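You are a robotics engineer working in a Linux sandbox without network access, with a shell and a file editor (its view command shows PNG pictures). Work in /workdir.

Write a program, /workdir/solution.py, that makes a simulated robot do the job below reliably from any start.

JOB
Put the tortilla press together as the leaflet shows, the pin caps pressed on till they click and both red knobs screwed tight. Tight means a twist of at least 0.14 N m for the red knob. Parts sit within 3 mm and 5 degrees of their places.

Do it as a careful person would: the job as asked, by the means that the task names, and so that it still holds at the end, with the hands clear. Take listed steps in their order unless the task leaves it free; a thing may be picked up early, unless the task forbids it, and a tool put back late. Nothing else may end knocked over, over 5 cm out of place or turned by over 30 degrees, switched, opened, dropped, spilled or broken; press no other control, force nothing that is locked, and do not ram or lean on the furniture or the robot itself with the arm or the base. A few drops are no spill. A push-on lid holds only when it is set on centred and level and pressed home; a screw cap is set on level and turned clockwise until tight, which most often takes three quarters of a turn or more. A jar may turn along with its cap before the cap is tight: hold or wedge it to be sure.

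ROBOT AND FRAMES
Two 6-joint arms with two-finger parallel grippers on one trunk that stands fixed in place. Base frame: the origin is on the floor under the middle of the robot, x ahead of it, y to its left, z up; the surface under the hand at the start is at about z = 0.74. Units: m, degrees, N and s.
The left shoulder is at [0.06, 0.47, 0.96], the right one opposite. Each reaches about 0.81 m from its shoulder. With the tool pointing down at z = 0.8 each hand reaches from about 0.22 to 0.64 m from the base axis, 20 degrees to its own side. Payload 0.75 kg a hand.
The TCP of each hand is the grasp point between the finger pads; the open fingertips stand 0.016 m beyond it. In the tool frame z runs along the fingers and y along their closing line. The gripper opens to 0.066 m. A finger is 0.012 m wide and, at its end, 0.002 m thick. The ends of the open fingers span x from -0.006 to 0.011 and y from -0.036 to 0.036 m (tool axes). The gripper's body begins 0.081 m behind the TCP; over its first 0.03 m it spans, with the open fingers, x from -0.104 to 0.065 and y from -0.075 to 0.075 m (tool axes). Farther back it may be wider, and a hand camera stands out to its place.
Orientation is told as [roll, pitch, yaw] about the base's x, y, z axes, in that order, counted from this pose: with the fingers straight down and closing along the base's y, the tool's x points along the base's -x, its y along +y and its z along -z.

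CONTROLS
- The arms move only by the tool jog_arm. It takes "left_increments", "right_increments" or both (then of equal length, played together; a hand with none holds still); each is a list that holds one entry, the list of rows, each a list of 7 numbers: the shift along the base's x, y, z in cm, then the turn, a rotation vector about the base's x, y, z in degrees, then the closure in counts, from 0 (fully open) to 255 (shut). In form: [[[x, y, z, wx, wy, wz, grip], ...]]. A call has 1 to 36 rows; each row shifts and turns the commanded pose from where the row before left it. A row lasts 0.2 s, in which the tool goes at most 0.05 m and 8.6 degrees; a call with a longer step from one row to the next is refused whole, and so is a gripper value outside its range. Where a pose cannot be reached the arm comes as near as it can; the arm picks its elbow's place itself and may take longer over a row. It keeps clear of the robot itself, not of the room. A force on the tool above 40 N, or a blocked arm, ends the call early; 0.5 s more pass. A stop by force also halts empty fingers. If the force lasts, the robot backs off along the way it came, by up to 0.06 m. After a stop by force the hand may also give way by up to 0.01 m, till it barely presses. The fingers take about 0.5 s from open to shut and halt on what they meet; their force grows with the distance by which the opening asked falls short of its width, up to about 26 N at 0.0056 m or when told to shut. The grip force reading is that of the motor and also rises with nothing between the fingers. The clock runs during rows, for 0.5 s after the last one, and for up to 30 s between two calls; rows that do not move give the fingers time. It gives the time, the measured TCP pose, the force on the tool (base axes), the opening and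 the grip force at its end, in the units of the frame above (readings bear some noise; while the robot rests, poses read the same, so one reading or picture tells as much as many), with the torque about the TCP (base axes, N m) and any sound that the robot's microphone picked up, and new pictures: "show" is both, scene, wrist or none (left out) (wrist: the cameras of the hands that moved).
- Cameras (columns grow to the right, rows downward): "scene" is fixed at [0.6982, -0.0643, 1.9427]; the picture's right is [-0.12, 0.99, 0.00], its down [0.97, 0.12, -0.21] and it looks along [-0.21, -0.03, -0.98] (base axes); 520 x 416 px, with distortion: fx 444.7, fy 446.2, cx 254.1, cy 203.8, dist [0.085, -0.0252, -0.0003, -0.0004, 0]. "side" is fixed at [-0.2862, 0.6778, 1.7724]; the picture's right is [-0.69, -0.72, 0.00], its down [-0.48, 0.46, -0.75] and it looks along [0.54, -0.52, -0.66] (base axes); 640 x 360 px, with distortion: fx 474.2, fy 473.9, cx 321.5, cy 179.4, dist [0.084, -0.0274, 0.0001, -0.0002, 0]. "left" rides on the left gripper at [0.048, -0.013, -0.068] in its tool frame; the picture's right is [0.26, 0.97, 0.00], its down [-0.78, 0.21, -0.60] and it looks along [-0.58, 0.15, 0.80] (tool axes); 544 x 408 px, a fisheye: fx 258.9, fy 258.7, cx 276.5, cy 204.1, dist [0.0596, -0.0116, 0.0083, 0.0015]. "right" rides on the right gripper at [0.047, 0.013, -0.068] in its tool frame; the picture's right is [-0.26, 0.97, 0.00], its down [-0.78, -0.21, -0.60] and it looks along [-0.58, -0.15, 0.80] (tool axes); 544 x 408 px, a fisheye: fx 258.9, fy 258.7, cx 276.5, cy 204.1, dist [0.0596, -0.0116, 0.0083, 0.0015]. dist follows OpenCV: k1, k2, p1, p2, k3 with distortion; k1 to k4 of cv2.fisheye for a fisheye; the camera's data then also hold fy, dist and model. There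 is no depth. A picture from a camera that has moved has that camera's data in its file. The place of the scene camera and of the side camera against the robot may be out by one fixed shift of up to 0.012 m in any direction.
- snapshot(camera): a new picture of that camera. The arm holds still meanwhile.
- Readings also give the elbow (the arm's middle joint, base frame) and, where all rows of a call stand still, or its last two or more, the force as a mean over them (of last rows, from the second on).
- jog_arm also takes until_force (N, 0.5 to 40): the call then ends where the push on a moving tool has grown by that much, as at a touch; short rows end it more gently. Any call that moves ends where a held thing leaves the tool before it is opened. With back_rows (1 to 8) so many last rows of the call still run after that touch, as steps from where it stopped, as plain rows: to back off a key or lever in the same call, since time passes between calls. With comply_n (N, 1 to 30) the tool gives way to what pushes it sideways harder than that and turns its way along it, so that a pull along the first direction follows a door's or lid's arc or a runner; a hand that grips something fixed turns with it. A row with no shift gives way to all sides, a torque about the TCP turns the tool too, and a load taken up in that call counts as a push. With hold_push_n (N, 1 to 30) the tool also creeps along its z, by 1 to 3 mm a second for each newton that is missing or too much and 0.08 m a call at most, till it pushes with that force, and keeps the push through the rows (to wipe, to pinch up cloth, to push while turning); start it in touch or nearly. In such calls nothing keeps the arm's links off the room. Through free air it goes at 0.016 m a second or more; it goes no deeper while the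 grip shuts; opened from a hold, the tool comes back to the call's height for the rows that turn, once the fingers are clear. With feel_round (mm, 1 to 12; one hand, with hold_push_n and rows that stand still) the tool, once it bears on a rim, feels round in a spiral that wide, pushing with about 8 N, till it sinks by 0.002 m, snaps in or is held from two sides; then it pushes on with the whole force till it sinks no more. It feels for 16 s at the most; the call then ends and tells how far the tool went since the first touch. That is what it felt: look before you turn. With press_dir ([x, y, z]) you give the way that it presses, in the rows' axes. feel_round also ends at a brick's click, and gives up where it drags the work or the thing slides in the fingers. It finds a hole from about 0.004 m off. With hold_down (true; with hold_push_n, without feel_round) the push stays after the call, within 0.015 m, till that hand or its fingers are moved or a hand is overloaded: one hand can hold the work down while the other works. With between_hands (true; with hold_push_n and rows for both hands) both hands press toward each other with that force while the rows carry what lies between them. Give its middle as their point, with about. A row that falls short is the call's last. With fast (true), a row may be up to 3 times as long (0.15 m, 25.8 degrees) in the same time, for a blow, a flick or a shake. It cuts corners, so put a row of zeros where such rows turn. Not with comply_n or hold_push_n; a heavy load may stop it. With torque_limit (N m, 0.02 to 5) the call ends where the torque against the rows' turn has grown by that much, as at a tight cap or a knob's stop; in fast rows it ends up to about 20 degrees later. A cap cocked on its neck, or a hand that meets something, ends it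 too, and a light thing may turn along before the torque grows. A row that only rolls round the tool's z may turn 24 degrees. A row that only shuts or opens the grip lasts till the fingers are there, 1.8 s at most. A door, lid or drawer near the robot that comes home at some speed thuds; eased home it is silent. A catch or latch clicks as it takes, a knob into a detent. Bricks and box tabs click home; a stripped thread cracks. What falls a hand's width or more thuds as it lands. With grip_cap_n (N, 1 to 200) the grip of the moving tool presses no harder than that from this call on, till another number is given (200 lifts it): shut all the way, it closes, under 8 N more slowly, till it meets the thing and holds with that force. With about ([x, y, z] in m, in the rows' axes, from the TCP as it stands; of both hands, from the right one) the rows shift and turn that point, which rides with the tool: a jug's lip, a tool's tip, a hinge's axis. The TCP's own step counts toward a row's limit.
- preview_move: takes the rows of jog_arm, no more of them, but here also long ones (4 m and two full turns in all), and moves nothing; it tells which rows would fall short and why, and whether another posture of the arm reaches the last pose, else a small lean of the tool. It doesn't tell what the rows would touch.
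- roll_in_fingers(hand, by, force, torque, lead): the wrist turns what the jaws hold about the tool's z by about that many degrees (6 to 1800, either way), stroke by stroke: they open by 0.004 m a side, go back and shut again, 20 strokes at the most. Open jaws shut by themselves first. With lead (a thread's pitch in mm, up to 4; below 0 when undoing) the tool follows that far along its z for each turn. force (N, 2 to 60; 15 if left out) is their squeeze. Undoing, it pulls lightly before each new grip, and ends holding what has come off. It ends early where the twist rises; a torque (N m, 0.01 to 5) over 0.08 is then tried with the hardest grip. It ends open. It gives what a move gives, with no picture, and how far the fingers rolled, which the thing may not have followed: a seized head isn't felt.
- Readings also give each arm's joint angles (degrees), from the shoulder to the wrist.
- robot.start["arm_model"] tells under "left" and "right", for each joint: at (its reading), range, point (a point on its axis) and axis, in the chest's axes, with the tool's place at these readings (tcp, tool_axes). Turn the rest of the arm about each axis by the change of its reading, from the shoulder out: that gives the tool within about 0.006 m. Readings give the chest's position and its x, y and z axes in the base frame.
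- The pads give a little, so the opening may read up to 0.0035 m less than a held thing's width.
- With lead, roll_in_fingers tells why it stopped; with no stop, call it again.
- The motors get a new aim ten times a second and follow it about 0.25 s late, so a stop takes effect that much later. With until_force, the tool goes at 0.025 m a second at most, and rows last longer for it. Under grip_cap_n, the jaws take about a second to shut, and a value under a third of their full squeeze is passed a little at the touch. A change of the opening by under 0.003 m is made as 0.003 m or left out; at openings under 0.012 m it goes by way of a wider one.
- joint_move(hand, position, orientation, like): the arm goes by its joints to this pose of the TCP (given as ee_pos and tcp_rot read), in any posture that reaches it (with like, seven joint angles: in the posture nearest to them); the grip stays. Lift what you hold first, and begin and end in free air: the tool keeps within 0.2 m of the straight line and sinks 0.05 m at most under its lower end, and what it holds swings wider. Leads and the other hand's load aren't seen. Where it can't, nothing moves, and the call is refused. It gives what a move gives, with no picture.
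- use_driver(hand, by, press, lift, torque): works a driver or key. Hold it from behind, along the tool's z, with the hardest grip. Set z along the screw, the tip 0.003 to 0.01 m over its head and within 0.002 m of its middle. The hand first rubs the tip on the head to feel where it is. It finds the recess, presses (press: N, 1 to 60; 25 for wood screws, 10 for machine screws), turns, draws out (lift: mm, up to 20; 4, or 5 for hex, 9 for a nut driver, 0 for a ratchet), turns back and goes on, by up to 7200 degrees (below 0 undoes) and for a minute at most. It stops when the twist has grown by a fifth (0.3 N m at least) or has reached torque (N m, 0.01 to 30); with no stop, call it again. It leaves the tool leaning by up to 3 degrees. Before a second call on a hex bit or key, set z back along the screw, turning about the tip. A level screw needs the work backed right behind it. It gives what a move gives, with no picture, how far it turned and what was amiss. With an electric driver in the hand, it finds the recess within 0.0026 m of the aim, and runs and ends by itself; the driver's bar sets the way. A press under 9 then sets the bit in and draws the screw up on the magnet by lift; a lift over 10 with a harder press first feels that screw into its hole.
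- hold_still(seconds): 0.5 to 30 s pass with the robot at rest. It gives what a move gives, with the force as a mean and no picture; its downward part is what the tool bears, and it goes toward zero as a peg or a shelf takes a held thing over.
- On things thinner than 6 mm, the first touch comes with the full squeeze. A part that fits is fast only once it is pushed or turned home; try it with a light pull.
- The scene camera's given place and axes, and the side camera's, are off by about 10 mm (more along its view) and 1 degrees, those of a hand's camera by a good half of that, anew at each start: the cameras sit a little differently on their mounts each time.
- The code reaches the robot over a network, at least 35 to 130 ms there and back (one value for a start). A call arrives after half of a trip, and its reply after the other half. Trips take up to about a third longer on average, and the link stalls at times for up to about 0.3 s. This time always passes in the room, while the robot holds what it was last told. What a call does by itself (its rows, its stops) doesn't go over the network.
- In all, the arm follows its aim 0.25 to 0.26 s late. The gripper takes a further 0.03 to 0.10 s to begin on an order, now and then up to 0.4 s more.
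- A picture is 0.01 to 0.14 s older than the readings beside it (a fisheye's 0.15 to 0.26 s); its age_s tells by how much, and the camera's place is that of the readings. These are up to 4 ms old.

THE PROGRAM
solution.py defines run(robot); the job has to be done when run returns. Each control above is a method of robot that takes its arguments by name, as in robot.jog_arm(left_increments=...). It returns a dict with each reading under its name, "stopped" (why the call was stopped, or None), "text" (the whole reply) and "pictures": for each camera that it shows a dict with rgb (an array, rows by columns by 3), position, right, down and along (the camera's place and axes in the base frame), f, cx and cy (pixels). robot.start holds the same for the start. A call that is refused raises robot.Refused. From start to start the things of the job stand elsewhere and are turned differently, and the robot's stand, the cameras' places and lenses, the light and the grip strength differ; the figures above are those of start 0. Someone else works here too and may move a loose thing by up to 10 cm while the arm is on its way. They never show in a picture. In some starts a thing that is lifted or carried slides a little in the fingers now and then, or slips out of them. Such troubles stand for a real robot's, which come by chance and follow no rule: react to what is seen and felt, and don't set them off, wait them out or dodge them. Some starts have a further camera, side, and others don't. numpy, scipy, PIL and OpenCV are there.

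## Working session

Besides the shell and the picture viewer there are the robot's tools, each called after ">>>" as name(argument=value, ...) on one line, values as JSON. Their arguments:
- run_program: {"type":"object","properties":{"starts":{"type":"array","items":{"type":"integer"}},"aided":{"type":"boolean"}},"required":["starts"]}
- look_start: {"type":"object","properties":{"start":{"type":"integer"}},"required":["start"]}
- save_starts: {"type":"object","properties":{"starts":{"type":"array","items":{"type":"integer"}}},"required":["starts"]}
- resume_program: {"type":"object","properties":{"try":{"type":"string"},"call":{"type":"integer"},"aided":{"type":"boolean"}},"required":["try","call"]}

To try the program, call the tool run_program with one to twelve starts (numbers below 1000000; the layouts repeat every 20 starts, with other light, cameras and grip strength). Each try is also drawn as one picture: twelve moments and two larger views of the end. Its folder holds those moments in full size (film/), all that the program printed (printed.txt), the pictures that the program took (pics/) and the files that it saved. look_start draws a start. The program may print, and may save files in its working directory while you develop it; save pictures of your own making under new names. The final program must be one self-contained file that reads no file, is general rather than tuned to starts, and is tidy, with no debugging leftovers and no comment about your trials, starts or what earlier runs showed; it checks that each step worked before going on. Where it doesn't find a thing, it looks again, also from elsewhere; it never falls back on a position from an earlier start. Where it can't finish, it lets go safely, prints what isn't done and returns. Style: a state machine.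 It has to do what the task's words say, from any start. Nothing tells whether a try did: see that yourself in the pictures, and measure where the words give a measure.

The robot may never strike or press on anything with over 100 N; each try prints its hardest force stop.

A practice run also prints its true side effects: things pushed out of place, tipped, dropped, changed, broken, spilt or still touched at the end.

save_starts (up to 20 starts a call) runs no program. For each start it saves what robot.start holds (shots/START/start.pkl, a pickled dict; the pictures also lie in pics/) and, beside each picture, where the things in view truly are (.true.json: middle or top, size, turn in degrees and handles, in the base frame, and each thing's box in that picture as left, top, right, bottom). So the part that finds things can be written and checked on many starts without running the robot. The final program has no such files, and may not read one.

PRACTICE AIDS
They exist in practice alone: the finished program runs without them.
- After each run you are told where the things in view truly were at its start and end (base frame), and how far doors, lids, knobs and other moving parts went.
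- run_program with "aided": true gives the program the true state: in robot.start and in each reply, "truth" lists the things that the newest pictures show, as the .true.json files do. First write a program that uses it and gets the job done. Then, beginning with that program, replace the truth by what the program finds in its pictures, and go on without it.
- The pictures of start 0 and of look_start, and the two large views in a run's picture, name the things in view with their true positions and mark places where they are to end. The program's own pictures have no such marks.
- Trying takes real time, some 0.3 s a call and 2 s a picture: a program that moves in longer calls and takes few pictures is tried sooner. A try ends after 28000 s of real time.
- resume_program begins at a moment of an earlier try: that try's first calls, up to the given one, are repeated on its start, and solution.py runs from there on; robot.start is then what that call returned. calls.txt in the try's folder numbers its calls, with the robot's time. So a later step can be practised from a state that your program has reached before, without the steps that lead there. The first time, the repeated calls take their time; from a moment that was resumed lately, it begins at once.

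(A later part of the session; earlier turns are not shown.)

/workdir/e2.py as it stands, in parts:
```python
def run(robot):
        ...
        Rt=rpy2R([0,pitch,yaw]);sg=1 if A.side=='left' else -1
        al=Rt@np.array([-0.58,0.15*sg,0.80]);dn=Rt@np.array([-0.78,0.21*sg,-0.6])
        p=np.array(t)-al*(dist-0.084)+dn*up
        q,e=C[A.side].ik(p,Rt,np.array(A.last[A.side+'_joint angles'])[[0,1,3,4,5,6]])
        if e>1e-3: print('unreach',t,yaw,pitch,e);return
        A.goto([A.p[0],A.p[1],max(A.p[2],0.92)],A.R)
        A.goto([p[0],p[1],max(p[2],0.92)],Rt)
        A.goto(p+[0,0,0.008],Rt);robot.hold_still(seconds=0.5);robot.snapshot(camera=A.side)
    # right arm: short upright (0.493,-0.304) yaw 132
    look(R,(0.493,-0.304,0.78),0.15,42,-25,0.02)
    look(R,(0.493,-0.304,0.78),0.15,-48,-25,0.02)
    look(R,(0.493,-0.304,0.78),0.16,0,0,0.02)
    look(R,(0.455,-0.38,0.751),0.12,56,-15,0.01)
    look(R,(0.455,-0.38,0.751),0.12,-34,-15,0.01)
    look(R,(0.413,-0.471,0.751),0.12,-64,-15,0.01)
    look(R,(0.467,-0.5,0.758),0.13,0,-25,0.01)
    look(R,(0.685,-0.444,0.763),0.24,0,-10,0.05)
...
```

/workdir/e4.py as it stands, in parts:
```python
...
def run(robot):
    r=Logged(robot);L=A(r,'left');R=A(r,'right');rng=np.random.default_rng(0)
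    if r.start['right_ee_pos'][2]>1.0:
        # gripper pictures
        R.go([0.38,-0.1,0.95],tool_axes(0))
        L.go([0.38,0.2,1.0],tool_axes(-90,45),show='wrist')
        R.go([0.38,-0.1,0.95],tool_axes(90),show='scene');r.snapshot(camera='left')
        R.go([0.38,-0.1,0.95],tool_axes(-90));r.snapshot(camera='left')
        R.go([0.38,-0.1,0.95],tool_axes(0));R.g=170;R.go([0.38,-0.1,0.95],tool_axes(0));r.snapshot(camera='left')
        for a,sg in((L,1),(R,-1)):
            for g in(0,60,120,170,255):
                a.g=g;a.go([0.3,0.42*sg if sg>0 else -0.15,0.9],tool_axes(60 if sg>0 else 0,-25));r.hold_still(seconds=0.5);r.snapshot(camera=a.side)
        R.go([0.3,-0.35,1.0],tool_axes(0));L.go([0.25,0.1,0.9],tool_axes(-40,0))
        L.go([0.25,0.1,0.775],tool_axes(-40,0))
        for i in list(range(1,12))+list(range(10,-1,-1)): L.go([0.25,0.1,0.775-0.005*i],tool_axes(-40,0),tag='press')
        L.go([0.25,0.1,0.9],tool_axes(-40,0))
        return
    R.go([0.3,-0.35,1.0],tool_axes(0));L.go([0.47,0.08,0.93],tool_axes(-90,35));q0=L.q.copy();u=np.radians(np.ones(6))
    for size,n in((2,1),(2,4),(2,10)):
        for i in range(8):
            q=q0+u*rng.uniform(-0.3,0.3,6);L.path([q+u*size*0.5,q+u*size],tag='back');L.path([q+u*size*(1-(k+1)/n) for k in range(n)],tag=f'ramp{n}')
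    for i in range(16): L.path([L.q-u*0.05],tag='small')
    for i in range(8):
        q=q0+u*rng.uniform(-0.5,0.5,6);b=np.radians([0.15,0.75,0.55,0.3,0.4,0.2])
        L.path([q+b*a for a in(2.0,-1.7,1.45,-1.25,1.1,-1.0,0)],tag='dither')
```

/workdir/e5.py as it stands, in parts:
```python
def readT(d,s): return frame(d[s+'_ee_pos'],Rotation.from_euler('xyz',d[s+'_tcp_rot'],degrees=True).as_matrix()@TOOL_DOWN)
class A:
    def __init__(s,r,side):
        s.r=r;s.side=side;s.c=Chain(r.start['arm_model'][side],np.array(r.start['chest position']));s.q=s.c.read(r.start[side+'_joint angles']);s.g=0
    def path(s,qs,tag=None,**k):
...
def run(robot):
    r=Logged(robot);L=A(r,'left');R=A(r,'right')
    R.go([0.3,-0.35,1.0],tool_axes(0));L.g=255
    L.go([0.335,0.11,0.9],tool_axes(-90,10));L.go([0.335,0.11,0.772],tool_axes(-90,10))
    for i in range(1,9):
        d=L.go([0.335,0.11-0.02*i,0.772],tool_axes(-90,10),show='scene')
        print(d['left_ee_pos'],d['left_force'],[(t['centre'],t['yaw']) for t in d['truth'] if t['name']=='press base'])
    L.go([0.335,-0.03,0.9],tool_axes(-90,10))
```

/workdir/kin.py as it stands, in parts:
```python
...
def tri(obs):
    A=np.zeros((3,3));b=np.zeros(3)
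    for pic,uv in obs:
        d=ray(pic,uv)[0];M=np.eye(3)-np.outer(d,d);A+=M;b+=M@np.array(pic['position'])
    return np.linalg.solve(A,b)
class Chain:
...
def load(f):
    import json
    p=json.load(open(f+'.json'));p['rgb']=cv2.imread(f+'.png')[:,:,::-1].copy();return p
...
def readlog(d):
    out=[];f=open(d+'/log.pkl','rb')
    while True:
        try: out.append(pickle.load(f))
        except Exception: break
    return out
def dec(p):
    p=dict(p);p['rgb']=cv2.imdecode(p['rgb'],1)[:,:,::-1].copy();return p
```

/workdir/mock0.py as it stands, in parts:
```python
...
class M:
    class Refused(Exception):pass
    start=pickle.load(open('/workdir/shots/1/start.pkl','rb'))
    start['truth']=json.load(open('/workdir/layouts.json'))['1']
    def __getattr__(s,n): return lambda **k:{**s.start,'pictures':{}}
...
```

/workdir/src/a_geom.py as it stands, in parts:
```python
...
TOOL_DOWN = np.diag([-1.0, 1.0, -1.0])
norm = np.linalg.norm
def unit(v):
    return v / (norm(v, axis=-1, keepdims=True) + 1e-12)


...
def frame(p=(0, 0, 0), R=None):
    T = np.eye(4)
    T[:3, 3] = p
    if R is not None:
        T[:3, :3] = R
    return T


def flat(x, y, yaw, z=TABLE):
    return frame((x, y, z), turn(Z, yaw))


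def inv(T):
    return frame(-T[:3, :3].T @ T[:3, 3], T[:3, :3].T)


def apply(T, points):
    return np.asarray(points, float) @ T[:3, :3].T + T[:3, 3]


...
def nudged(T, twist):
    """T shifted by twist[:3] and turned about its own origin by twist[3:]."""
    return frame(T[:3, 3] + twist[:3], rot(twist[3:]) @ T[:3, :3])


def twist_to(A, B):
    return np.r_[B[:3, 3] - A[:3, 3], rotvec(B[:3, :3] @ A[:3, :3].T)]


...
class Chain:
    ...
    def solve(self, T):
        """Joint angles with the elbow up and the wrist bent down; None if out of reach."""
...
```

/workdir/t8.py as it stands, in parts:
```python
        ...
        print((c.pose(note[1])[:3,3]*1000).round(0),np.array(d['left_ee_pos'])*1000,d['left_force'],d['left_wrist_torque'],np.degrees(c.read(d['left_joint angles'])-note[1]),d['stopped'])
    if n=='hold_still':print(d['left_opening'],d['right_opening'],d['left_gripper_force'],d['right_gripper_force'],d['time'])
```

```bash
cd /workdir; cat > src/b_shapes.py <<'E'
# ---------------------------------------------------------------- shapes of the parts, in mm

WOOD, RED, GREEN, PAPER, OTHER, CLOTH = range(6)


def prism(outline, low, high, axis=2):
    return np.vstack([np.insert(np.array(outline, float), axis, h, axis=1) for h in (low, high)])


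def block(low, high):
    return np.array(list(itertools.product(*zip(low, high))), float)


def outline(left, right, low, high, below=0.0, above=0.0):
    """A rectangle with its lower and upper corners cut off."""
    lower = [(left, low + below), (left + below, low), (right - below, low), (right, low + below)]
    upper = [(right, high - above), (right - above, high), (left + above, high), (left, high - above)]
    return np.array(lower[:4 if below else 1] + ([] if below else lower[3:]) + (upper if above else upper[1:3]))


def board(profile, half_width, bevel=1.0):
    """A profile in the x-z plane, drawn out along y, with bevelled edges."""
    along = unit(np.roll(profile, -1, 0) - profile)
    inward = np.c_[-along[:, 1], along[:, 0]]
    before = np.roll(inward, 1, 0)
    inner = profile + bevel * (inward + before) / (1 + np.sum(inward * before, 1, keepdims=True))
    return np.vstack([prism(profile, bevel - half_width, half_width - bevel, 1),
                      prism(inner, -half_width, half_width, 1)])


def lathe(profile, axis, centre=(0, 0, 0), sides=24):
    """A solid of (position, radius) pairs around one axis."""
    a = (np.arange(sides) + 0.5) * 2 * math.pi / sides
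    return np.vstack([np.insert(r * np.c_[np.cos(a), np.sin(a)], axis, h, axis=1) for h, r in profile]) + centre


def spread(count):
    return (np.arange(count) * 0.618034 + 0.3) % 1


class Shape:
    """A union of convex pieces, with samples of its edges and of its surface."""

    def __init__(self, pieces, material=None, holes=(), boxes=None, step=1.0, skin=90):
        self.material, self.step = material, step / 1000
        self.pieces = [v / 1000 for v, _ in pieces]
        self.colours = [c for _, c in pieces]
        hulls = [ConvexHull(v) for v in self.pieces]
        self.planes = [h.equations[np.unique(h.equations.round(5), axis=0, return_index=True)[1]] for h in hulls]
        self.balls = np.array([self.ball(v) for v in self.pieces])
        self.bound = self.ball(np.vstack(self.pieces))
        spans = np.array(boxes) / 1000 if boxes else np.array([(v.min(0), v.max(0)) for v in self.pieces])
        self.boxes = [(s.mean(0), (s[1] - s[0]) / 2) for s in spans]
        self.corners = np.vstack([block(*s) for s in spans])
        if material:
            self.sample_edges(hulls, holes)
            self.sample_skin(hulls, skin)

    @staticmethod
    def ball(points):
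        centre = (points.min(0) + points.max(0)) / 2
        return np.r_[centre, norm(points - centre, axis=1).max()]

    def sample_edges(self, hulls, holes):
        rows = []
        for hull, colour in zip(hulls, self.colours):
            normals = hull.equations[:, :3]
            for i, k in itertools.product(range(len(normals)), range(3)):
                j = hull.neighbors[i, k]
                if j > i and normals[i] @ normals[j] < 0.9999:
                    a, b = hull.points[np.delete(hull.simplices[i], k)]
                    n = max(1, round(norm(b - a) / self.step))
                    same = np.r_[unit(b - a), normals[i], normals[j], colour]
                    rows.append(np.c_[np.linspace(a, b, 2 * n + 1)[1::2], np.tile(same, (n, 1))])
        E = np.vstack(rows)
        for one, two in ((slice(6, 9), slice(9, 12)), (slice(9, 12), slice(6, 9))):
            n1, n2 = E[:, one], E[:, two]
            onward = unit(n2 - n1 * np.sum(n1 * n2, 1, keepdims=True))
            E = E[~self.inside(E[:, :3] + 2e-4 * onward - 2e-5 * n1) & ~self.inside(E[:, :3] + 2e-4 * n1 - 2e-5 * onward)]
        solid = len(E)
        for centre, normal, radius, colour in holes:
            ring = unit(lathe([(0, 1)], int(np.argmax(np.abs(normal))), sides=round(6.28e-3 * radius / self.step)))
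            same = np.tile(np.r_[normal, normal, colour], (len(ring), 1))
            E = np.vstack([E, np.c_[(centre + ring * radius) / 1000, np.cross(normal, ring), same]])
        self.P, self.T, self.A, self.B = E[:, :3], E[:, 3:6], E[:, 6:9], E[:, 9:12]
        self.colour, self.rank = E[:, 12].astype(int), spread(len(E))
        self.mark = (np.arange(len(E)) >= solid) | (self.colour == OTHER)
        self.smooth = (np.sum(self.A * self.B, 1) > 0.8) & (np.arange(len(E)) < solid)

    def sample_skin(self, hulls, count):
        faces = np.vstack([h.points[h.simplices] for h in hulls])
        normals = np.vstack([h.equations[:, :3] for h in hulls])
        colours = np.concatenate([[c] * len(h.simplices) for h, c in zip(hulls, self.colours)])
        area = norm(np.cross(faces[:, 1] - faces[:, 0], faces[:, 2] - faces[:, 0]), axis=1) / 2
        rng = np.random.default_rng(0)
        pick = rng.choice(len(area), 20 * count, p=area / area.sum())
        points = np.einsum("ij,ijk->ik", rng.dirichlet(np.ones(3), len(pick)), faces[pick])
        outer = ~self.inside(points + 1e-4 * normals[pick])
        points, pick = points[outer], pick[outer]
        both, chosen, gap = np.c_[points, normals[pick] * 0.15 * self.bound[3]], [], np.inf
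        for _ in range(count):
            chosen.append(np.argmax(gap))
            gap = np.minimum(gap, norm(both - both[chosen[-1]], axis=1))
        owner = np.argmin(norm(both[:, None] - both[chosen], axis=2), 1)
        share = np.bincount(owner, minlength=count) * area.sum() / len(outer)
        self.skin, self.skin_colour = points[chosen], colours[pick[chosen]]
        self.skin_area = normals[pick[chosen]] * share[:, None]

    def inside(self, points):
        return np.any([(points @ p[:, :3].T + p[:, 3]).max(1) < 0 for p in self.planes], 0)

    def cast(self, origin, rays):
        """Distance along each unit ray to the shape; infinite where it misses."""
        found = np.full(len(rays), np.inf)
        to = self.balls[:, :3] - origin
        ahead = rays @ to.T
        near = (np.sum(to * to, 1) - np.maximum(ahead, 0) ** 2 < self.balls[:, 3] ** 2)
        for k in np.flatnonzero(near.any(0)):
            planes, which = self.planes[k], np.flatnonzero(near[:, k])
            slope = rays[which] @ planes[:, :3].T
            t = -(planes[:, :3] @ origin + planes[:, 3]) / np.where(np.abs(slope) < 1e-12, 1e-12, slope)
            enter, leave = np.where(slope < 0, t, 0).max(1), np.where(slope < 0, np.inf, t).min(1)
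            found[which] = np.minimum(found[which], np.where(np.maximum(enter, 0) < leave, enter, np.inf))
        return found


SLOT_X, SLOT_Y, BASE_TOP = 109.7, 26.5, 32.0
PLATE_STUD, LEVER_STUD = (-55, -56, 14), (120, 0, 26)


def base_shape():
    pieces, inner = [], 94.7
    for low, high, half, flare in ((0, 12, 10.6, 2), (12, BASE_TOP, 6.5, 3)):
        pieces.append(block((-inner, -90, low), (inner, 90, high)))
        a, b = SLOT_Y - half, SLOT_Y + half
        tongue = [(inner, a), (124, a), (130, a - flare), (inner, -a), (124, -a), (130, flare - a)]
        cheek = [(inner, b), (124, b), (130, b + flare), (130, 81.5), (121.5, 90), (inner, 90)]
        pieces += [prism(np.array(tongue) * (sx, 1), low, high) for sx in (1, -1)]
        pieces += [prism(np.array(cheek) * s, low, high) for s in itertools.product((1, -1), repeat=2)]
    boxes = [((-inner, -90, 0), (inner, 90, BASE_TOP))]
    boxes += [((-130, a, 0), (130, b, BASE_TOP)) for a, b in ((-90, -33), (-20, 20), (33, 90))]
    return Shape([(v, WOOD) for v in pieces], "base", boxes=boxes, step=2, skin=220)


def bores(x, z, half_width):
    return [(np.array([x, s * half_width, z]), s * Y, 7.0, WOOD) for s in (1, -1)]


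def stud(at):
    return lathe([(0, 2.5), (12, 2.5)], 2, at, 12), OTHER


def upright_shape(height):
    pieces = [board(outline(-15, 15, 0, 10), 10), board(outline(-15, 15, 10, 34), 6),
              board(outline(-15, 15, 34, height, above=7), 10)]
    return Shape([(v, WOOD) for v in pieces], "pale", bores(0, height - 18, 10), skin=140)


def plate_shape():
    slab = prism(outline(-85, 85, -85, 85, 8, 8), 0, 14)
    rib = board(np.array([(-68, 14), (85, 14), (85, 46), (-62, 46), (-68, 40)], float), 15, 0.01)
    tongue = board(np.array([(85, 18), (119, 18), (125, 24), (125, 40), (119, 46), (85, 46)], float), 15, 0.01)
    return Shape([(slab, WOOD), (rib, WOOD), (tongue, WOOD), stud(PLATE_STUD)], "plate", bores(110, 32, 15),
                 step=1.5, skin=260)


OCTAGON = 11 / math.cos(math.pi / 8)
KNOB_PROFILE = [(0, 10), (12, 15), (22, 17), (30, 14.5), (36, 8)]
SHAPES = {
    "leaflet": Shape([(prism([(-97, 0), (55, 265), (97, 0)], -210, 210, 1), PAPER)], "paper", step=4, skin=200),
    "base": base_shape(),
    "plate": plate_shape(),
    "lever": Shape([(board(outline(-140.5, 140.5, 0, 26, 5, 5), 15), WOOD), stud(LEVER_STUD)], "pale",
                   bores(-126, 13, 15), step=1.5, skin=200),
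    "rest": Shape([(block((-37.5, -55, 0), (37.5, 55, 16)), WOOD)], "rest", step=2,
                  boxes=[((-37.5, -55, 0), (37.5, 55, 22))]),
    "tall": upright_shape(110),
    "short": upright_shape(82),
    "pin": Shape([(lathe([(-6, 11), (6, 11)], 0), GREEN), (lathe([(6, 5), (90.5, 5), (93, 3)], 0), WOOD)], "pale"),
    "cap": Shape([(lathe([(-9, OCTAGON), (9, OCTAGON)], 0, sides=8), GREEN)], "green",
                 [(np.array([-9, 0, 0]), -X, 7.0, GREEN)], step=0.7, skin=70),
    "knob": Shape([(lathe(KNOB_PROFILE, 2), RED)], "red", skin=70),
}

FINGER = np.vstack([block((-6, 0, 16), (6, 2, 16.5)), block((-29, 0, -60), (29, 19, -50)),
                    block((-20, 0, -85), (20, 19, -60))])
FINGERS = [Shape([(FINGER * (1, side, 1), OTHER)]) for side in (1, -1)]
PALM = Shape([(block(*span), OTHER) for span in (((-20, -75, -108), (20, 75, -81)), ((-30, -25, -215), (30, 25, -81)),
                                                 ((-104, -30, -155), (-45, 30, -100)))])


E
cat > src/c_vision.py <<'E'
# ---------------------------------------------------------------- pictures

def ramp(value, low, high):
    return np.clip((value - low) / (high - low), 0, 1)


def sample(image, uv):
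    uv = uv.astype(np.float32)
    return cv2.remap(image, uv[..., 0], uv[..., 1], cv2.INTER_LINEAR, borderMode=cv2.BORDER_CONSTANT)


class Picture:
    """One camera picture with the robot's state at that time. Colours are judged against the tablecloth's."""

    def __init__(self, camera, data, state, tone=None):
        self.camera, self.state = camera, state
        self.focal, self.centre = np.array([data["f"], data["fy"]]), np.array([data["cx"], data["cy"]])
        self.dist, self.fisheye = data["dist"], data["model"] == "fisheye"
        self.raw = data["rgb"]
        self.size = np.array(self.raw.shape[1::-1])
        self.tone, self.maps = tone, None

    def develop(self):
        """Work out the smoothed picture and how much each pixel looks like each colour."""
        rgb = cv2.GaussianBlur(self.raw.astype(np.float32), (0, 0), 0.65)
        log = np.log(rgb + 6)
        red, yellow = log[..., 0] - log[..., 1], log[..., 1] - log[..., 2]
        if self.tone is None:
            cloth = (red < 0.02) & (yellow < 0.1) & (rgb[..., 1] > 70)
        else:
            cloth = (np.abs(red - self.tone[0]) < 0.07) & (np.abs(yellow - self.tone[1]) < 0.09) & (rgb[..., 1] > 70)
        if cloth.sum() > (50 if self.tone is None else 8000):
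            self.tone = [float(np.median(v[cloth])) for v in (red, yellow, rgb[..., 1])]
        self.tone = self.tone or [-0.15, -0.08, 170.0]
        red, yellow, light = red - self.tone[0], yellow - self.tone[1], rgb.max(2) / self.tone[2]
        lit = ramp(light, 0.07, 0.14)
        scarlet = ramp(red - 0.8 * np.maximum(yellow - 0.2, 0), 0.6, 0.85) * lit
        green = ramp(yellow - 2 * red, 0.35, 0.6) * ramp(-red, -0.06, 0.06) * lit
        wood = ramp(red - 0.12 * ramp(-light, -0.45, -0.25), 0.22, 0.36) * (1 - ramp(red, 0.9, 1.1)) * lit
        paper = ramp(red, 0.09, 0.15) * ramp(-red, -0.34, -0.27) * ramp(-yellow, -0.36, -0.28) * ramp(light, 0.55, 0.7)
        cloth = ramp(-red, -0.2, -0.1) * (1 - green) * ramp(light, 0.25, 0.4)
        self.maps = [wood, scarlet, green, paper, np.ones_like(wood), cloth]
        self.rgb = rgb * (170 / self.tone[2])
        seen = cv2.erode((cv2.blur(rgb.max(2), (5, 5)) > 5).astype(np.uint8), np.ones((5, 5)),
                         borderType=cv2.BORDER_CONSTANT, borderValue=0)
        self.valid = seen.astype(np.float32)

    def shelve(self):
        self.maps = self.rgb = self.valid = None

    def project(self, points):
        """Pixels of points given in the camera's frame."""
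        x, y, z = points[..., 0], points[..., 1], points[..., 2]
        k, r = self.dist, np.hypot(x, y) + 1e-9
        if self.fisheye:
            t = np.minimum(np.arctan2(r, z), 1.7)
            s = t * t
            gain = t * (1 + s * (k[0] + s * (k[1] + s * (k[2] + s * k[3])))) / r
        else:
            t = np.minimum(r / np.maximum(z, 1e-3), 1.2)
            gain = t * (1 + t * t * (k[0] + t * t * k[1])) / r
        return points[..., :2] * gain[..., None] * self.focal + self.centre

    def shows(self, uv):
        return np.all((uv > 2) & (uv < self.size - 3), -1)

    def silhouette(self, shape, C):
        mask = np.zeros(self.raw.shape[:2], np.uint8)
        for piece in shape.pieces:
            if len(piece) < 40:
                piece = np.vstack([(piece[:, None] * w + piece * (1 - w)).reshape(-1, 3) for w in (0.25, 0.5)])
            uv = self.project(apply(C, piece)).astype(np.float32)
            cv2.fillConvexPoly(mask, np.round(cv2.convexHull(uv) * 8).astype(np.int32), 1, shift=3)
        return mask


def cast_all(scene, rays):
    """Distance to the first of the (shape, pose) pairs that each ray from the camera meets, and its index."""
    best, who = np.full(len(rays), np.inf), np.full(len(rays), -1)
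    for k, (shape, C) in enumerate(scene):
        to = apply(C, shape.bound[:3])
        near = np.flatnonzero(to @ to - np.maximum(rays @ to, 0) ** 2 < shape.bound[3] ** 2)
        if len(near):
            t = shape.cast(-C[:3, 3] @ C[:3, :3], rays[near] @ C[:3, :3])
            closer = t < best[near]
            best[near[closer]], who[near[closer]] = t[closer], k
    return best, who


class Edges:
    """The edges of a shape that should show in a picture, each with the brightness steps found across it."""

    def __init__(self, picture, shape, C, others, spacing=3.0, limit=450):
        self.picture, self.shape = picture, shape
        origin = -C[:3, 3] @ C[:3, :3]
        sight = shape.P - origin
        far = norm(sight, axis=1)
        sight /= far[:, None]
        a, b = np.sum(sight * shape.A, 1), np.sum(sight * shape.B, 1)
        rim = (a < 0) != (b < 0)
        length = picture.focal[0] * shape.step / far * np.sqrt(np.maximum(1 - np.sum(sight * shape.T, 1) ** 2, 0))
        use = (rim | ((np.maximum(a, b) < -0.12) & ~shape.smooth)) & (shape.rank < length / spacing)
        use[use] = picture.shows(picture.project(apply(C, shape.P[use])))
        use = np.flatnonzero(use)
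        use = np.sort(use[np.argsort(shape.rank[use] / length[use])[:2 * limit]])
        out = unit(shape.A[use] + shape.B[use])
        along = np.where(shape.smooth[use, None], unit(np.cross(out, sight[use])), shape.T[use])
        side = unit(np.cross(along, sight[use]))
        side *= np.where(np.sum(side * out, 1) < 0, -1, 1)[:, None]
        points, side = apply(C, shape.P[use]), side @ C[:3, :3].T
        pixel = far[use, None] / picture.focal[0]
        clear = shape.cast(origin, unit(shape.P[use] + 2e-4 * out - origin)) > far[use] - 5e-4
        scene = [(shape, C)] + others
        outer, behind = cast_all(scene, unit(points + 1.5 * pixel * side))
        inner = cast_all(others, unit(points - 1.5 * pixel * side))[0]
        keep = clear & (inner > far[use] - 0.001) & ((outer > far[use] - 0.002) | (behind == 0))
        keep &= np.cumsum(keep) * 0.618034 % 1 < limit / max(keep.sum(), 1)
        alike = np.array([s.material == shape.material for s, _ in scene] + [False])
        self.index, self.side = use[keep], side[keep]
        self.points, self.rim = shape.P[self.index], rim[self.index]
        self.colour, self.mark = shape.colour[self.index], shape.mark[self.index]
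        self.free = self.rim & (behind[keep] < 0) & ~self.mark
        self.strong = self.rim & ~self.mark & (~alike[behind[keep]] | (self.colour != WOOD) & (behind[keep] > 0))
        self.along = along[keep] @ C[:3, :3].T
        self.count = len(self.index)

    def linearise(self, C):
        points = apply(C, self.points)
        uv = self.picture.project(points)
        slope = np.stack([(self.picture.project(points + 1e-6 * e) - uv) * 1e6 for e in np.eye(3)], 2)
        tangent = unit(np.einsum("nij,nj->ni", slope, self.along))
        normal = np.c_[-tangent[:, 1], tangent[:, 0]]
        normal *= np.where(np.einsum("ni,nij,nj->n", normal, slope, self.side) < 0, -1, 1)[:, None]
        push = np.einsum("ni,nij->nj", normal, slope)
        self.uv, self.normal, self.tangent = uv, normal, tangent
        self.J = np.c_[push, np.cross(points - C[:3, 3], push)]

    def scan(self, reach, keep=4):
        """Find the likeliest steps within `reach` pixels to either side of each edge point."""
        picture = self.picture
        step = 0.5 if reach < 12 else 1.0
        offsets = np.arange(-math.ceil(reach) - 4, math.ceil(reach) + 4.01, step)
        grid = self.uv[:, None] + offsets[None, :, None] * self.normal[:, None]
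        rgb = sum(sample(picture.rgb, grid + k * self.tangent[:, None]) for k in (-1.2, 0, 1.2)) / 3
        own = np.zeros(grid.shape[:2], np.float32)
        for colour in np.unique(self.colour):
            own[self.colour == colour] = sample(picture.maps[colour], grid[self.colour == colour])
        cloth, valid = sample(picture.maps[CLOTH], grid), sample(picture.valid, grid)
        one = round(1 / step)

        def at(values, shift):
            return values[:, 3 * one + shift:values.shape[1] - 3 * one + shift]

        def change(shift):
            after, before = at(rgb, shift + one), at(rgb, shift - one)
            return norm(after - before, axis=2), after + before

        (left, _), (rise, level), (right, _) = change(-1), change(0), change(1)
        contrast = rise / np.sqrt(ramp(level.mean(2), -20, 240))
        inside = np.maximum(at(own, -2 * one), at(own, -3 * one))
        plausible = np.where(self.mark[:, None], 1, 0.1 + 0.9 * np.where(self.rim[:, None], inside,
                                                                         np.maximum(inside, at(own, 2 * one))))
        outside = np.maximum(at(cloth, 2 * one), at(cloth, 3 * one))
        weight = np.where(self.free[:, None], 0.45 + 0.55 * outside, np.where(self.strong, 0.8, 0.5)[:, None])
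        weight = weight * plausible * ramp(contrast, 5, 24) * (rise >= np.maximum(left, right)) * (at(valid, 0) > 0.99)
        best = np.argsort(-weight, axis=1)[:, :keep]
        left, rise, right, self.weight = (np.take_along_axis(v, best, 1) for v in (left, rise, right, weight))
        shift = np.clip((left - right) / np.minimum(left - 2 * rise + right, -1e-6) / 2, -0.5, 0.5)
        self.offset = offsets[best + 3 * one] + shift * step
        self.seen = valid[:, len(offsets) // 2] > 0.99

    def search(self, cover, reach, rng):
        """The twist within the given covariance that lays the edges on the most steps."""
        root = np.linalg.cholesky(cover + 1e-14 * np.eye(6))
        thin = slice(None, None, 1 + self.count // 160)
        G, offset, weight = self.J[thin] @ root, self.offset[thin], self.weight[thin]
        values, axes = np.linalg.eigh(G.T @ G / len(G))
        tries, blur = rng.normal(size=(1200, 6)) * 1.3, max(reach / 5, 0.8)
        tries[0] = 0
        while True:
            bins = np.arange(-reach - blur, reach + 1.5 * blur, blur / 2)
            table = (weight[:, None] * np.exp(-0.5 * ((bins[:, None] - offset[:, None]) / blur) ** 2)).max(2)
            table[:, [0, -1]] = 0
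            cells = np.clip(np.rint((tries @ G.T - bins[0]) / (blur / 2)), 0, len(bins) - 1).astype(int)
            score = table[np.arange(len(G)), cells].mean(1) - 0.004 * np.sum(tries * tries, 1)
            elite = tries[np.argsort(-score)[:12]]
            if blur < 0.85:
                return root @ elite[0]
            scale = np.minimum(0.6 * blur / np.sqrt(np.maximum(values, 1e-9)), 0.7)
            tries = np.vstack([elite, np.repeat(elite, 50, 0) + (rng.normal(size=(600, 6)) * scale) @ axes.T])
            blur = max(blur * 0.65, 0.8)

    def settle(self, start, cover, before):
        """Robust least squares from the twist `start`; `before` is how far the pose has left its prior already."""
        prior, d = np.linalg.inv(cover + 1e-14 * np.eye(6)), start
        J = np.c_[self.J, self.rim]
        for width in (1.6, 1.2, 1.0, 0.9):
            miss = self.offset - (self.J @ d)[:, None]
            fit = self.weight / (1 + (miss / width) ** 2) ** 2
            pick = np.argmax(fit, 1)[:, None]
            self.miss, w, self.found = (np.take_along_axis(v, pick, 1)[:, 0] for v in (miss, fit, self.weight))
            w = w * 5 / max(1, w.sum() / 40)
            H, g = J.T @ (w[:, None] * J), J.T @ (w * self.miss)
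            swell = H[:6, 6] / (H[6, 6] + 1 / 0.25 ** 2)
            H, g = H[:6, :6] - np.outer(swell, H[6, :6]), g[:6] - swell * g[6]
            move = np.linalg.solve(H + prior, g - prior @ (before + d))
            d, g = d + move, g - H @ move
        self.H, self.g = H, g
        self.good = (np.abs(self.miss) < 1.1) * ramp(self.found, 0.1, 0.4)
        judged = self.strong & self.seen
        self.support = float(judged.sum())
        self.quality = float(self.good[judged].sum() / max(self.support, 1))
        return d


def fit_shape(picture, shape, C, cover, others, rng):
    """Fit a shape's pose C in the camera's frame, known within `cover`. Returns the pose and its edges, or None."""
    start, edges = C, None
    for attempt in range(4):
        edges = Edges(picture, shape, C, others)
        if edges.strong.sum() < 8:
            return None
        edges.linearise(C)
        scatter = math.sqrt(np.percentile(np.einsum("ni,ij,nj->n", edges.J, cover, edges.J), 85))
        reach = min(3 * scatter + 1.5, 70) if attempt == 0 else min(3 * scatter + 1.5, 2.5 + 0.25 * moved)
        edges.scan(reach, 4 if reach < 15 else 7)
        shrink = min(1.0, reach / (3 * scatter)) ** 2
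        guess = edges.search(cover * shrink, reach, rng) if reach > 3 else np.zeros(6)
        d = edges.settle(guess, cover, twist_to(start, C))
        C, moved = nudged(C, d), np.percentile(np.abs(edges.J @ d), 90)
        if moved < 2.5:
            break
    return C, edges


E
cat > src/d_world.py <<'E'
# ---------------------------------------------------------------- what is where

def sigmas(mm, degrees):
    return np.r_[np.broadcast_to(mm, 3) / 1000, np.radians(np.broadcast_to(degrees, 3))]


def cross_matrix(v):
    return np.array([[0, -v[2], v[1]], [v[2], 0, -v[0]], [-v[1], v[0], 0]])


SIDES = ("left", "right")
STATES = 6 * 26
JOINT_OFFSETS = np.radians([1.0, 0.6, 0.7, 2.8, 2.0, 3.0])
HAND_PLAY = sigmas(0.5, 0.2)


class Node:
    """A frame with an uncertain pose in its parent's frame; it owns six states of the filter."""

    def __init__(self, slot, parent, local):
        self.states, self.parent, self.local = slice(6 * slot, 6 * slot + 6), parent, local

    def pose(self):
        return self.parent.pose() @ self.local if self.parent else self.local

    def correct(self, local, change):
        self.local = nudged(local, change)

    def jacobian(self, point):
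        J = self.parent.jacobian(point) if self.parent else np.zeros((6, STATES))
        R = self.parent.pose()[:3, :3] if self.parent else np.eye(3)
        lever = cross_matrix(self.pose()[:3, 3] - point)
        J[:, self.states] = np.block([[R, lever @ R], [np.zeros((3, 3)), R]])
        return J


class Flange(Node):
    """The tool where the joint readings and their unknown offsets put it."""

    def __init__(self, slot, chain):
        super().__init__(slot, None, np.zeros(6))
        self.chain, self.q, self.rounding, self.cached = chain, None, None, None

    def read(self, q, tool):
        self.q, self.rounding, self.cached = q, inv(self.chain.pose(q)) @ tool, None

    def pose(self):
        if self.cached is None:
            self.cached = self.chain.pose(self.q + self.local) @ self.rounding
        return self.cached

    def correct(self, local, change):
        self.local, self.cached = local + change, None

    def jacobian(self, point):
        J = np.zeros((6, STATES))
        J[:, self.states] = self.chain.jacobian(self.q + self.local, point)
        return J


class Part(Node):
    def __init__(self, slot, kind):
        super().__init__(slot, None, np.eye(4))
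        self.kind, self.shape, self.known = kind, SHAPES[kind], False


class World:
    """One Kalman filter over the arms' offsets, the cameras' places and the parts' poses."""

    KINDS = ("leaflet", "base", "plate", "lever", "rest", "tall", "tall", "short", "short",
             "pin", "pin", "knob", "knob", "cap", "cap")

    def __init__(self, start):
        self.rng = np.random.default_rng(0)
        self.P = np.zeros((STATES, STATES))
        slots = itertools.count()
        chest = np.array(start["chest position"])
        self.chains = {s: Chain(start["arm_model"][s], chest) for s in SIDES}
        self.flanges = {s: Flange(next(slots), self.chains[s]) for s in SIDES}
        self.hands = {s: Node(next(slots), self.flanges[s], np.eye(4)) for s in SIDES}
        self.state, self.tones, self.cameras = None, {}, {}
        self.set_state(self.read_state(start))
        for name, data in start["pictures"].items():
            given = frame(data["position"], Rotation.from_matrix(np.c_[data["right"], data["down"], data["along"]]).as_matrix())
            if name in SIDES:
                given = inv(self.state[name][1]) @ given
            self.cameras[name] = Node(next(slots), self.hands.get(name), given)
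        self.parts = [Part(next(slots), kind) for kind in self.KINDS]
        self.nodes = [*self.flanges.values(), *self.hands.values(), *self.cameras.values(), *self.parts]
        self.doubt_calibration()

    def of_kind(self, kind):
        return [p for p in self.parts if p.kind == kind]

    def read_state(self, reply):
        state = {}
        for s in SIDES:
            R = Rotation.from_euler("xyz", reply[s + "_tcp_rot"], degrees=True).as_matrix() @ TOOL_DOWN
            state[s] = (self.chains[s].read(reply[s + "_joint angles"]), frame(reply[s + "_ee_pos"], R),
                        reply[s + "_opening"])
        return state

    def set_state(self, state):
        """Take over joint readings. The farther an arm has moved, the less is known of its hand's play."""
        for s in SIDES:
            moved = np.abs(state[s][0] - self.state[s][0]).max() if self.state else 1.0
            kept, hand = math.exp(-moved / 0.25), self.hands[s]
            self.flanges[s].read(*state[s][:2])
            hand.local = nudged(np.eye(4), kept * twist_to(np.eye(4), hand.local))
            self.P[hand.states] *= kept
            self.P[:, hand.states] *= kept
            self.loosen(hand, HAND_PLAY * math.sqrt(1 - kept ** 2))
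        self.state = state

    def loosen(self, node, sigma):
        """Add uncertainty: six standard deviations, or a covariance."""
        self.P[node.states, node.states] += np.diag(sigma ** 2) if sigma.ndim == 1 else sigma

    def reset(self, node, sigma):
        self.P[node.states] = self.P[:, node.states] = 0
        self.loosen(node, sigma)

    def put(self, part, parent, local, sigma):
        part.parent, part.local, part.known = parent, local, True
        self.reset(part, sigma)

    def doubt_calibration(self):
        for s in SIDES:
            self.reset(self.flanges[s], JOINT_OFFSETS)
        for name, camera in self.cameras.items():
            R = camera.local[:3, :3]
            shift, tilt = ((4, 4, 9), 0.7) if name in SIDES else ((12, 12, 20), 1.2)
            axes = np.kron(np.eye(2), R) * sigmas(shift, tilt)
            self.reset(camera, axes @ axes.T)

    def picture(self, camera, data):
        picture = Picture(camera, data, self.state, self.tones.get(camera))
        picture.develop()
        self.tones[camera] = picture.tone
        return picture

    def hand_shapes(self, side):
        hand, half = self.hands[side].pose(), self.state[side][2] / 2
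        return [(PALM, hand)] + [(f, hand @ frame(Y * half * s)) for f, s in zip(FINGERS, (1, -1))]

    def scene_from(self, camera, without=()):
        """All known shapes with their poses in a camera's frame."""
        view = inv(self.cameras[camera].pose())
        things = [(p.shape, p.pose()) for p in self.parts if p.known and p not in without]
        for side in SIDES:
            things += self.hand_shapes(side)[side == camera:]
        return [(shape, view @ T) for shape, T in things]

    def relation(self, camera, part):
        """A part's pose in a camera's frame, and how it changes with the states."""
        eye, T = self.cameras[camera].pose(), part.pose()
        J = part.jacobian(T[:3, 3]) - self.cameras[camera].jacobian(T[:3, 3])
        return inv(eye) @ T, np.kron(np.eye(2), eye[:3, :3].T) @ J

    def measure(self, picture, part):
        C, A = self.relation(picture.camera, part)
        if not picture.shows(picture.project(apply(C, part.shape.skin))).any():
            return None
        far = norm(apply(C, part.shape.bound[:3]))
        floor = np.diag(sigmas(0.1 + 0.8 * far, 0.1) ** 2)
        cover = A @ self.P @ A.T + floor
        fit = fit_shape(picture, part.shape, C, cover, self.scene_from(picture.camera, [part]), self.rng)
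        if fit is None:
            return None
        found, edges = fit
        soften = np.linalg.inv(np.eye(6) + edges.H @ floor)
        edges.H, edges.g, edges.pose = soften @ edges.H, soften @ edges.g, found
        pull = edges.H @ twist_to(C, found) + edges.g
        shift = cover @ np.linalg.solve(np.eye(6) + edges.H @ cover, pull)
        edges.surprise = math.sqrt(max(shift @ np.linalg.solve(cover, shift), 0))
        return edges

    def absorb(self, camera, part, edges):
        """Iterated Kalman update with one fitted pose."""
        before, change = [n.local for n in self.nodes], np.zeros(STATES)
        for _ in range(4):
            C, A = self.relation(camera, part)
            gain = self.P @ A.T @ np.linalg.inv(np.eye(6) + edges.H @ A @ self.P @ A.T)
            step = gain @ (edges.H @ (twist_to(C, edges.pose) + A @ change) + edges.g) - change
            change += step
            for node, local in zip(self.nodes, before):
                node.correct(local, change[node.states])
            if np.abs(step).max() < 0.004:
                break
        self.P -= gain @ edges.H @ A @ self.P
        self.P = (self.P + self.P.T) / 2

    def observe(self, picture, parts):
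        """Fit these parts in a picture and learn from the good fits. Returns the fits by part."""
        fits = {}
        for part in parts:
            edges = self.measure(picture, part) if part.known else None
            if edges:
                edges.taken = edges.quality > 0.55 and edges.support >= 12 and edges.surprise < 6
                if edges.taken:
                    self.absorb(picture.camera, part, edges)
                fits[part] = edges
        return fits


E
cat > dev.py <<'E'
"""dev helpers: loads src modules into one namespace"""
import glob,pickle,json,time,sys,os
for f in sorted(glob.glob('/workdir/src/[a-z]_*.py')): exec(compile(open(f).read(),f,'exec'))
from kin import readlog,dec
np.set_printoptions(precision=2,suppress=True,linewidth=200)
LAY=json.load(open('/workdir/layouts.json'))
NAMES={'press base':'base','short upright':'short','tall upright':'tall','pressing plate':'plate','press lever':'lever','hinge pin':'pin','red knob':'knob','pin cap':'cap','pin rest':'rest','leaflet':'leaflet'}
def truepose(t):
    k=NAMES[t['name']];x,y,z=t['centre'];a=t['yaw']
    if k=='plate':return flat(x,y,a)@frame((-0.02,0,0))
    if k=='pin':return flat(x,y,a+90,z)@frame((-0.0435,0,0))
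    if k=='cap':return flat(x,y,a+90,z)
    if k in('rest','leaflet'):return flat(x,y,a+90)
    return flat(x,y,a)
def truth(s):return [(NAMES[t['name']],truepose(t)) for t in LAY[str(s%20)]]
def canvas(pic,sc=2,g=0.7):return cv2.resize((255*(pic.raw[:,:,::-1]/255.)**g).astype(np.uint8),None,fx=sc,fy=sc,interpolation=cv2.INTER_CUBIC)
def drawfits(pic,fits,sc=2,im=None):
    im=canvas(pic,sc) if im is None else im
    for p,e in fits.items():
        uv=pic.project(apply(e.pose,e.points))
        for u,g,s in zip(uv,e.good,e.strong):
            c=((0,255,0) if s else (255,255,0)) if g>0.3 else ((0,0,255) if s else (255,0,255))
            cv2.circle(im,(int((u[0]+.5)*sc),int((u[1]+.5)*sc)),1 if sc>1.5 else 0,c,-1)
        c=uv.mean(0);cv2.putText(im,'%s %.2f s%.1f'%(p.kind,e.quality,e.surprise),(int(c[0]*sc)-30,int(uv[:,1].min()*sc)-4),0,0.4,(255,255,255) if getattr(e,'taken',1) else (0,0,255),1)
    return im
def tile(ims,cols,f='/workdir/v/a.png'):
    h=max(i.shape[0] for i in ims);w=max(i.shape[1] for i in ims);R=np.zeros((h*((len(ims)+cols-1)//cols),w*cols,3),np.uint8)
    for k,i in enumerate(ims):R[k//cols*h:k//cols*h+i.shape[0],k%cols*w:k%cols*w+i.shape[1]]=i
    cv2.imwrite(f,R)
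def replay(d):
    L=readlog(d);s=dict(L[0][2]);s['pictures']={c:dec(p) for c,p in s['pictures'].items()};W=World(s);pics=[]
    for n,k,r,note,t in L:
        if 'left_ee_pos' in r:W.set_state(W.read_state(r))
        for c,p in r['pictures'].items():pics.append(W.picture(c,dec(p)))
    return W,pics,L
E
cat > t9.py <<'E'
exec(open('/workdir/dev.py').read())
out={}
for s in (1,9,18):
    W,pics,L=replay(f'runs/006_start{s}');base=W.of_kind('base')[0];T=dict(truth(s))['base']
    t0=time.time();ims=[]
    for rep in range(2):
        W.doubt_calibration();W.put(base,None,base.local if rep else nudged(T,np.array([.01,-.01,0,0,0,.03])),sigmas((20,20,.3),(.1,.1,4)));Q=[]
        for p in pics:
            W.set_state(p.state);f=W.observe(p,[base]);e=f.get(base)
            Q.append('%s%.2f/%.1f'%(p.camera[:2],e.quality,e.surprise) if e else '-')
            if rep==0:ims.append(drawfits(p,f,0.7))
        print(*Q)
        print(s,'base err',twist_to(T,base.local)*[1e3,1e3,1e3,57,57,57],time.time()-t0)
        for a in SIDES:print('  ',np.degrees(W.flanges[a].local),W.cameras[a].local[:3,3]*1000,np.sqrt(np.diag(W.P)[W.cameras[a].states])*[1e3,1e3,1e3,57,57,57])
    out[s]={a:W.cameras[a].local for a in SIDES}
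    if s==9:tile(ims[:20],5)
pickle.dump(out,open('/tmp/mounts.pkl','wb'))
E
export OMP_NUM_THREADS=1; time python3 t9.py
```

```text
sc0.96/1.2 ri0.55/1.2 le0.81/2.4 si0.47/0.5 ri0.58/1.1 ri0.58/0.5 ri0.59/0.7 ri0.82/1.5 ri0.61/0.9 ri0.91/0.9 ri0.78/0.9 ri0.81/0.6 ri0.84/0.5 ri0.51/0.7 ri0.91/0.8 ri0.73/0.5 ri0.56/0.4 ri0.58/0.5 ri0.57/0.5 ri0.60/1.9 ri0.50/0.4 ri0.85/0.4 le0.90/1.0 le0.86/0.5 le0.88/0.4 le0.64/1.9 le0.92/0.9 le0.53/1.1 le0.99/0.4 le0.99/0.3 le1.00/0.6 le0.67/0.6 le0.61/1.2 le0.92/0.4 le0.73/0.4 le0.75/0.6 le0.76/0.3 le0.77/0.4 le0.65/0.6 le0.93/0.3
1 base err [ 2.84  2.35  0.01 -0.1  -0.02 -0.17] 0.6362595558166504
   [-1.13  0.29 -0.19  3.64 -0.79  4.04] [ 54.78 -10.14 -79.79] [0.6  0.89 0.91 0.11 0.11 0.67]
   [ 0.2  -0.07 -0.17 -0.23 -0.78  2.25] [ 39.82  12.44 -61.1 ] [0.59 0.74 0.93 0.1  0.1  0.67]
sc0.96/0.4 ri0.58/0.3 le0.80/0.2 si0.44/0.9 ri0.59/0.6 ri0.58/0.5 ri0.60/0.6 ri0.84/1.0 ri0.62/0.8 ri0.92/0.8 ri0.78/0.8 ri0.81/0.6 ri0.85/0.5 ri0.51/0.7 ri0.92/0.7 ri0.73/0.5 ri0.56/0.5 ri0.58/0.5 ri0.57/0.5 ri0.60/1.9 ri0.50/0.5 ri0.85/0.4 le0.89/0.7 le0.88/0.4 le0.89/0.4 le0.66/0.7 le0.92/0.9 le0.53/0.9 le1.00/0.4 le0.99/0.2 le1.00/0.6 le0.68/0.5 le0.62/1.3 le0.92/0.4 le0.73/0.4 le0.75/0.5 le0.76/0.2 le0.77/0.4 le0.65/0.6 le0.94/0.3
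1 base err [ 2.77  2.12  0.03 -0.16 -0.03 -0.2 ] 1.0963234901428223
   [-1.15  0.31 -0.21  3.65 -0.79  4.01] [ 55.01 -10.   -79.76] [0.6  0.89 0.91 0.11 0.11 0.67]
   [ 0.2  -0.06 -0.17 -0.25 -0.77  2.29] [ 39.71  12.57 -61.28] [0.6  0.73 0.93 0.1  0.1  0.67]
sc0.94/0.6 ri0.77/1.3 le0.88/1.9 si0.94/1.4 ri0.92/1.2 ri0.94/0.3 ri0.90/0.9 ri0.93/1.5 ri0.93/1.0 ri0.98/0.6 ri0.80/0.8 ri0.77/0.5 ri0.81/0.5 ri1.00/0.4 ri0.87/0.6 ri0.86/0.6 ri0.70/0.6 ri0.72/0.9 ri0.72/0.4 ri0.84/1.0 ri0.81/0.4 ri0.84/0.4 le0.89/1.5 le0.87/0.4 le0.87/0.6 le0.95/1.5 le0.76/1.0 le0.90/0.8 le0.88/0.5 le0.86/0.4 le0.88/0.7 le0.83/0.2 le0.93/1.0 le0.88/0.7 le0.95/0.4 le0.95/0.6 le0.93/0.4 le0.69/0.6 le0.90/0.4 le0.92/0.5
9 base err [ 0.18 -6.16 -0.06  0.01  0.07 -0.7 ] 0.668463945388794
   [-0.51 -0.01  0.13 -0.57 -2.44  1.36] [ 50.03 -18.85 -70.4 ] [0.69 0.82 0.99 0.1  0.1  0.67]
   [ 0.26  0.08  0.11 -2.48  0.6   2.3 ] [ 45.65  12.7  -68.56] [0.51 0.73 0.77 0.09 0.09 0.67]
sc0.96/0.3 ri0.63/0.2 le0.88/0.3 si0.94/0.5 ri0.91/0.5 ri0.93/0.2 ri0.90/0.9 ri0.92/0.9 ri0.94/1.1 ri0.98/0.6 ri0.80/0.8 ri0.78/0.5 ri0.81/0.5 ri1.00/0.3 ri0.87/0.5 ri0.86/0.5 ri0.69/0.7 ri0.72/0.9 ri0.72/0.4 ri0.84/0.9 ri0.82/0.5 ri0.84/0.4 le0.88/0.8 le0.87/0.5 le0.86/0.5 le0.90/0.7 le0.74/0.7 le0.90/0.8 le0.87/0.4 le0.86/0.4 le0.88/0.6 le0.83/0.3 le0.93/1.2 le0.88/0.7 le0.96/0.5 le0.95/0.5 le0.93/0.4 le0.69/0.5 le0.90/0.4 le0.92/0.5
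9 base err [-0.04 -6.12 -0.13  0.01  0.1  -0.68] 1.150808572769165
   [-0.52 -0.02  0.15 -0.58 -2.44  1.35] [ 50.06 -19.05 -70.37] [0.69 0.83 0.98 0.1  0.1  0.67]
   [ 0.27  0.09  0.11 -2.48  0.6   2.3 ] [ 45.68  12.59 -68.61] [0.51 0.74 0.77 0.09 0.09 0.67]
sc0.81/0.8 ri0.93/0.8 le0.89/1.0 si0.65/0.7 ri0.97/2.0 ri0.95/0.4 ri0.93/0.7 ri0.94/0.4 ri0.85/1.5 ri0.77/1.2 ri0.99/0.9 ri0.99/0.4 ri1.00/0.4 ri0.83/0.6 ri0.88/0.9 ri0.87/0.5 ri0.94/0.8 ri0.98/1.3 ri0.94/0.7 ri0.61/0.3 ri0.89/0.4 ri0.83/0.8 le0.85/1.7 le0.87/0.5 le0.85/0.8 le0.99/1.2 le0.93/0.9 le0.99/0.5 le0.83/0.4 le0.83/0.5 le0.80/0.5 le0.89/0.5 le0.91/0.7 le0.80/0.4 le0.91/0.6 le0.92/0.6 le0.88/0.3 le0.99/0.6 le0.85/0.7 le0.89/0.6
18 base err [ 2.01  0.43  0.02  0.14 -0.    0.24] 0.690279483795166
   [-0.16  0.15 -0.58  0.62  0.3  -0.09] [ 42.77 -11.34 -61.11] [0.65 0.75 0.86 0.1  0.1  0.67]
   [ 0.55  0.05  0.12 -1.58 -1.05 -0.15] [ 54.25   7.29 -79.47] [0.5  0.78 0.83 0.09 0.09 0.67]
sc0.82/0.4 ri0.92/0.5 le0.90/0.2 si0.65/0.1 ri0.96/0.7 ri0.95/0.4 ri0.94/0.7 ri0.94/0.4 ri0.81/0.9 ri0.77/1.2 ri0.99/0.7 ri0.99/0.3 ri1.00/0.3 ri0.82/0.5 ri0.88/0.9 ri0.87/0.5 ri0.93/0.7 ri0.98/1.2 ri0.94/0.7 ri0.61/0.3 ri0.89/0.4 ri0.83/0.8 le0.87/0.3 le0.89/0.4 le0.86/0.8 le0.98/0.9 le0.94/0.8 le1.00/0.3 le0.83/0.4 le0.82/0.5 le0.80/0.5 le0.90/0.5 le0.91/0.7 le0.80/0.4 le0.92/0.6 le0.92/0.6 le0.88/0.3 le0.99/0.4 le0.85/0.6 le0.89/0.6
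18 base err [1.86 0.63 0.03 0.22 0.01 0.23] 1.1441965103149414
   [-0.18  0.21 -0.64  0.63  0.35 -0.1 ] [ 42.72 -11.23 -61.46] [0.65 0.75 0.85 0.1  0.1  0.67]
   [ 0.55  0.04  0.15 -1.56 -1.08 -0.11] [ 54.36   7.21 -79.48] [0.5  0.77 0.83 0.09 0.09 0.67]
real	0m8.933s
user	0m7.859s
sys	0m0.949s
```

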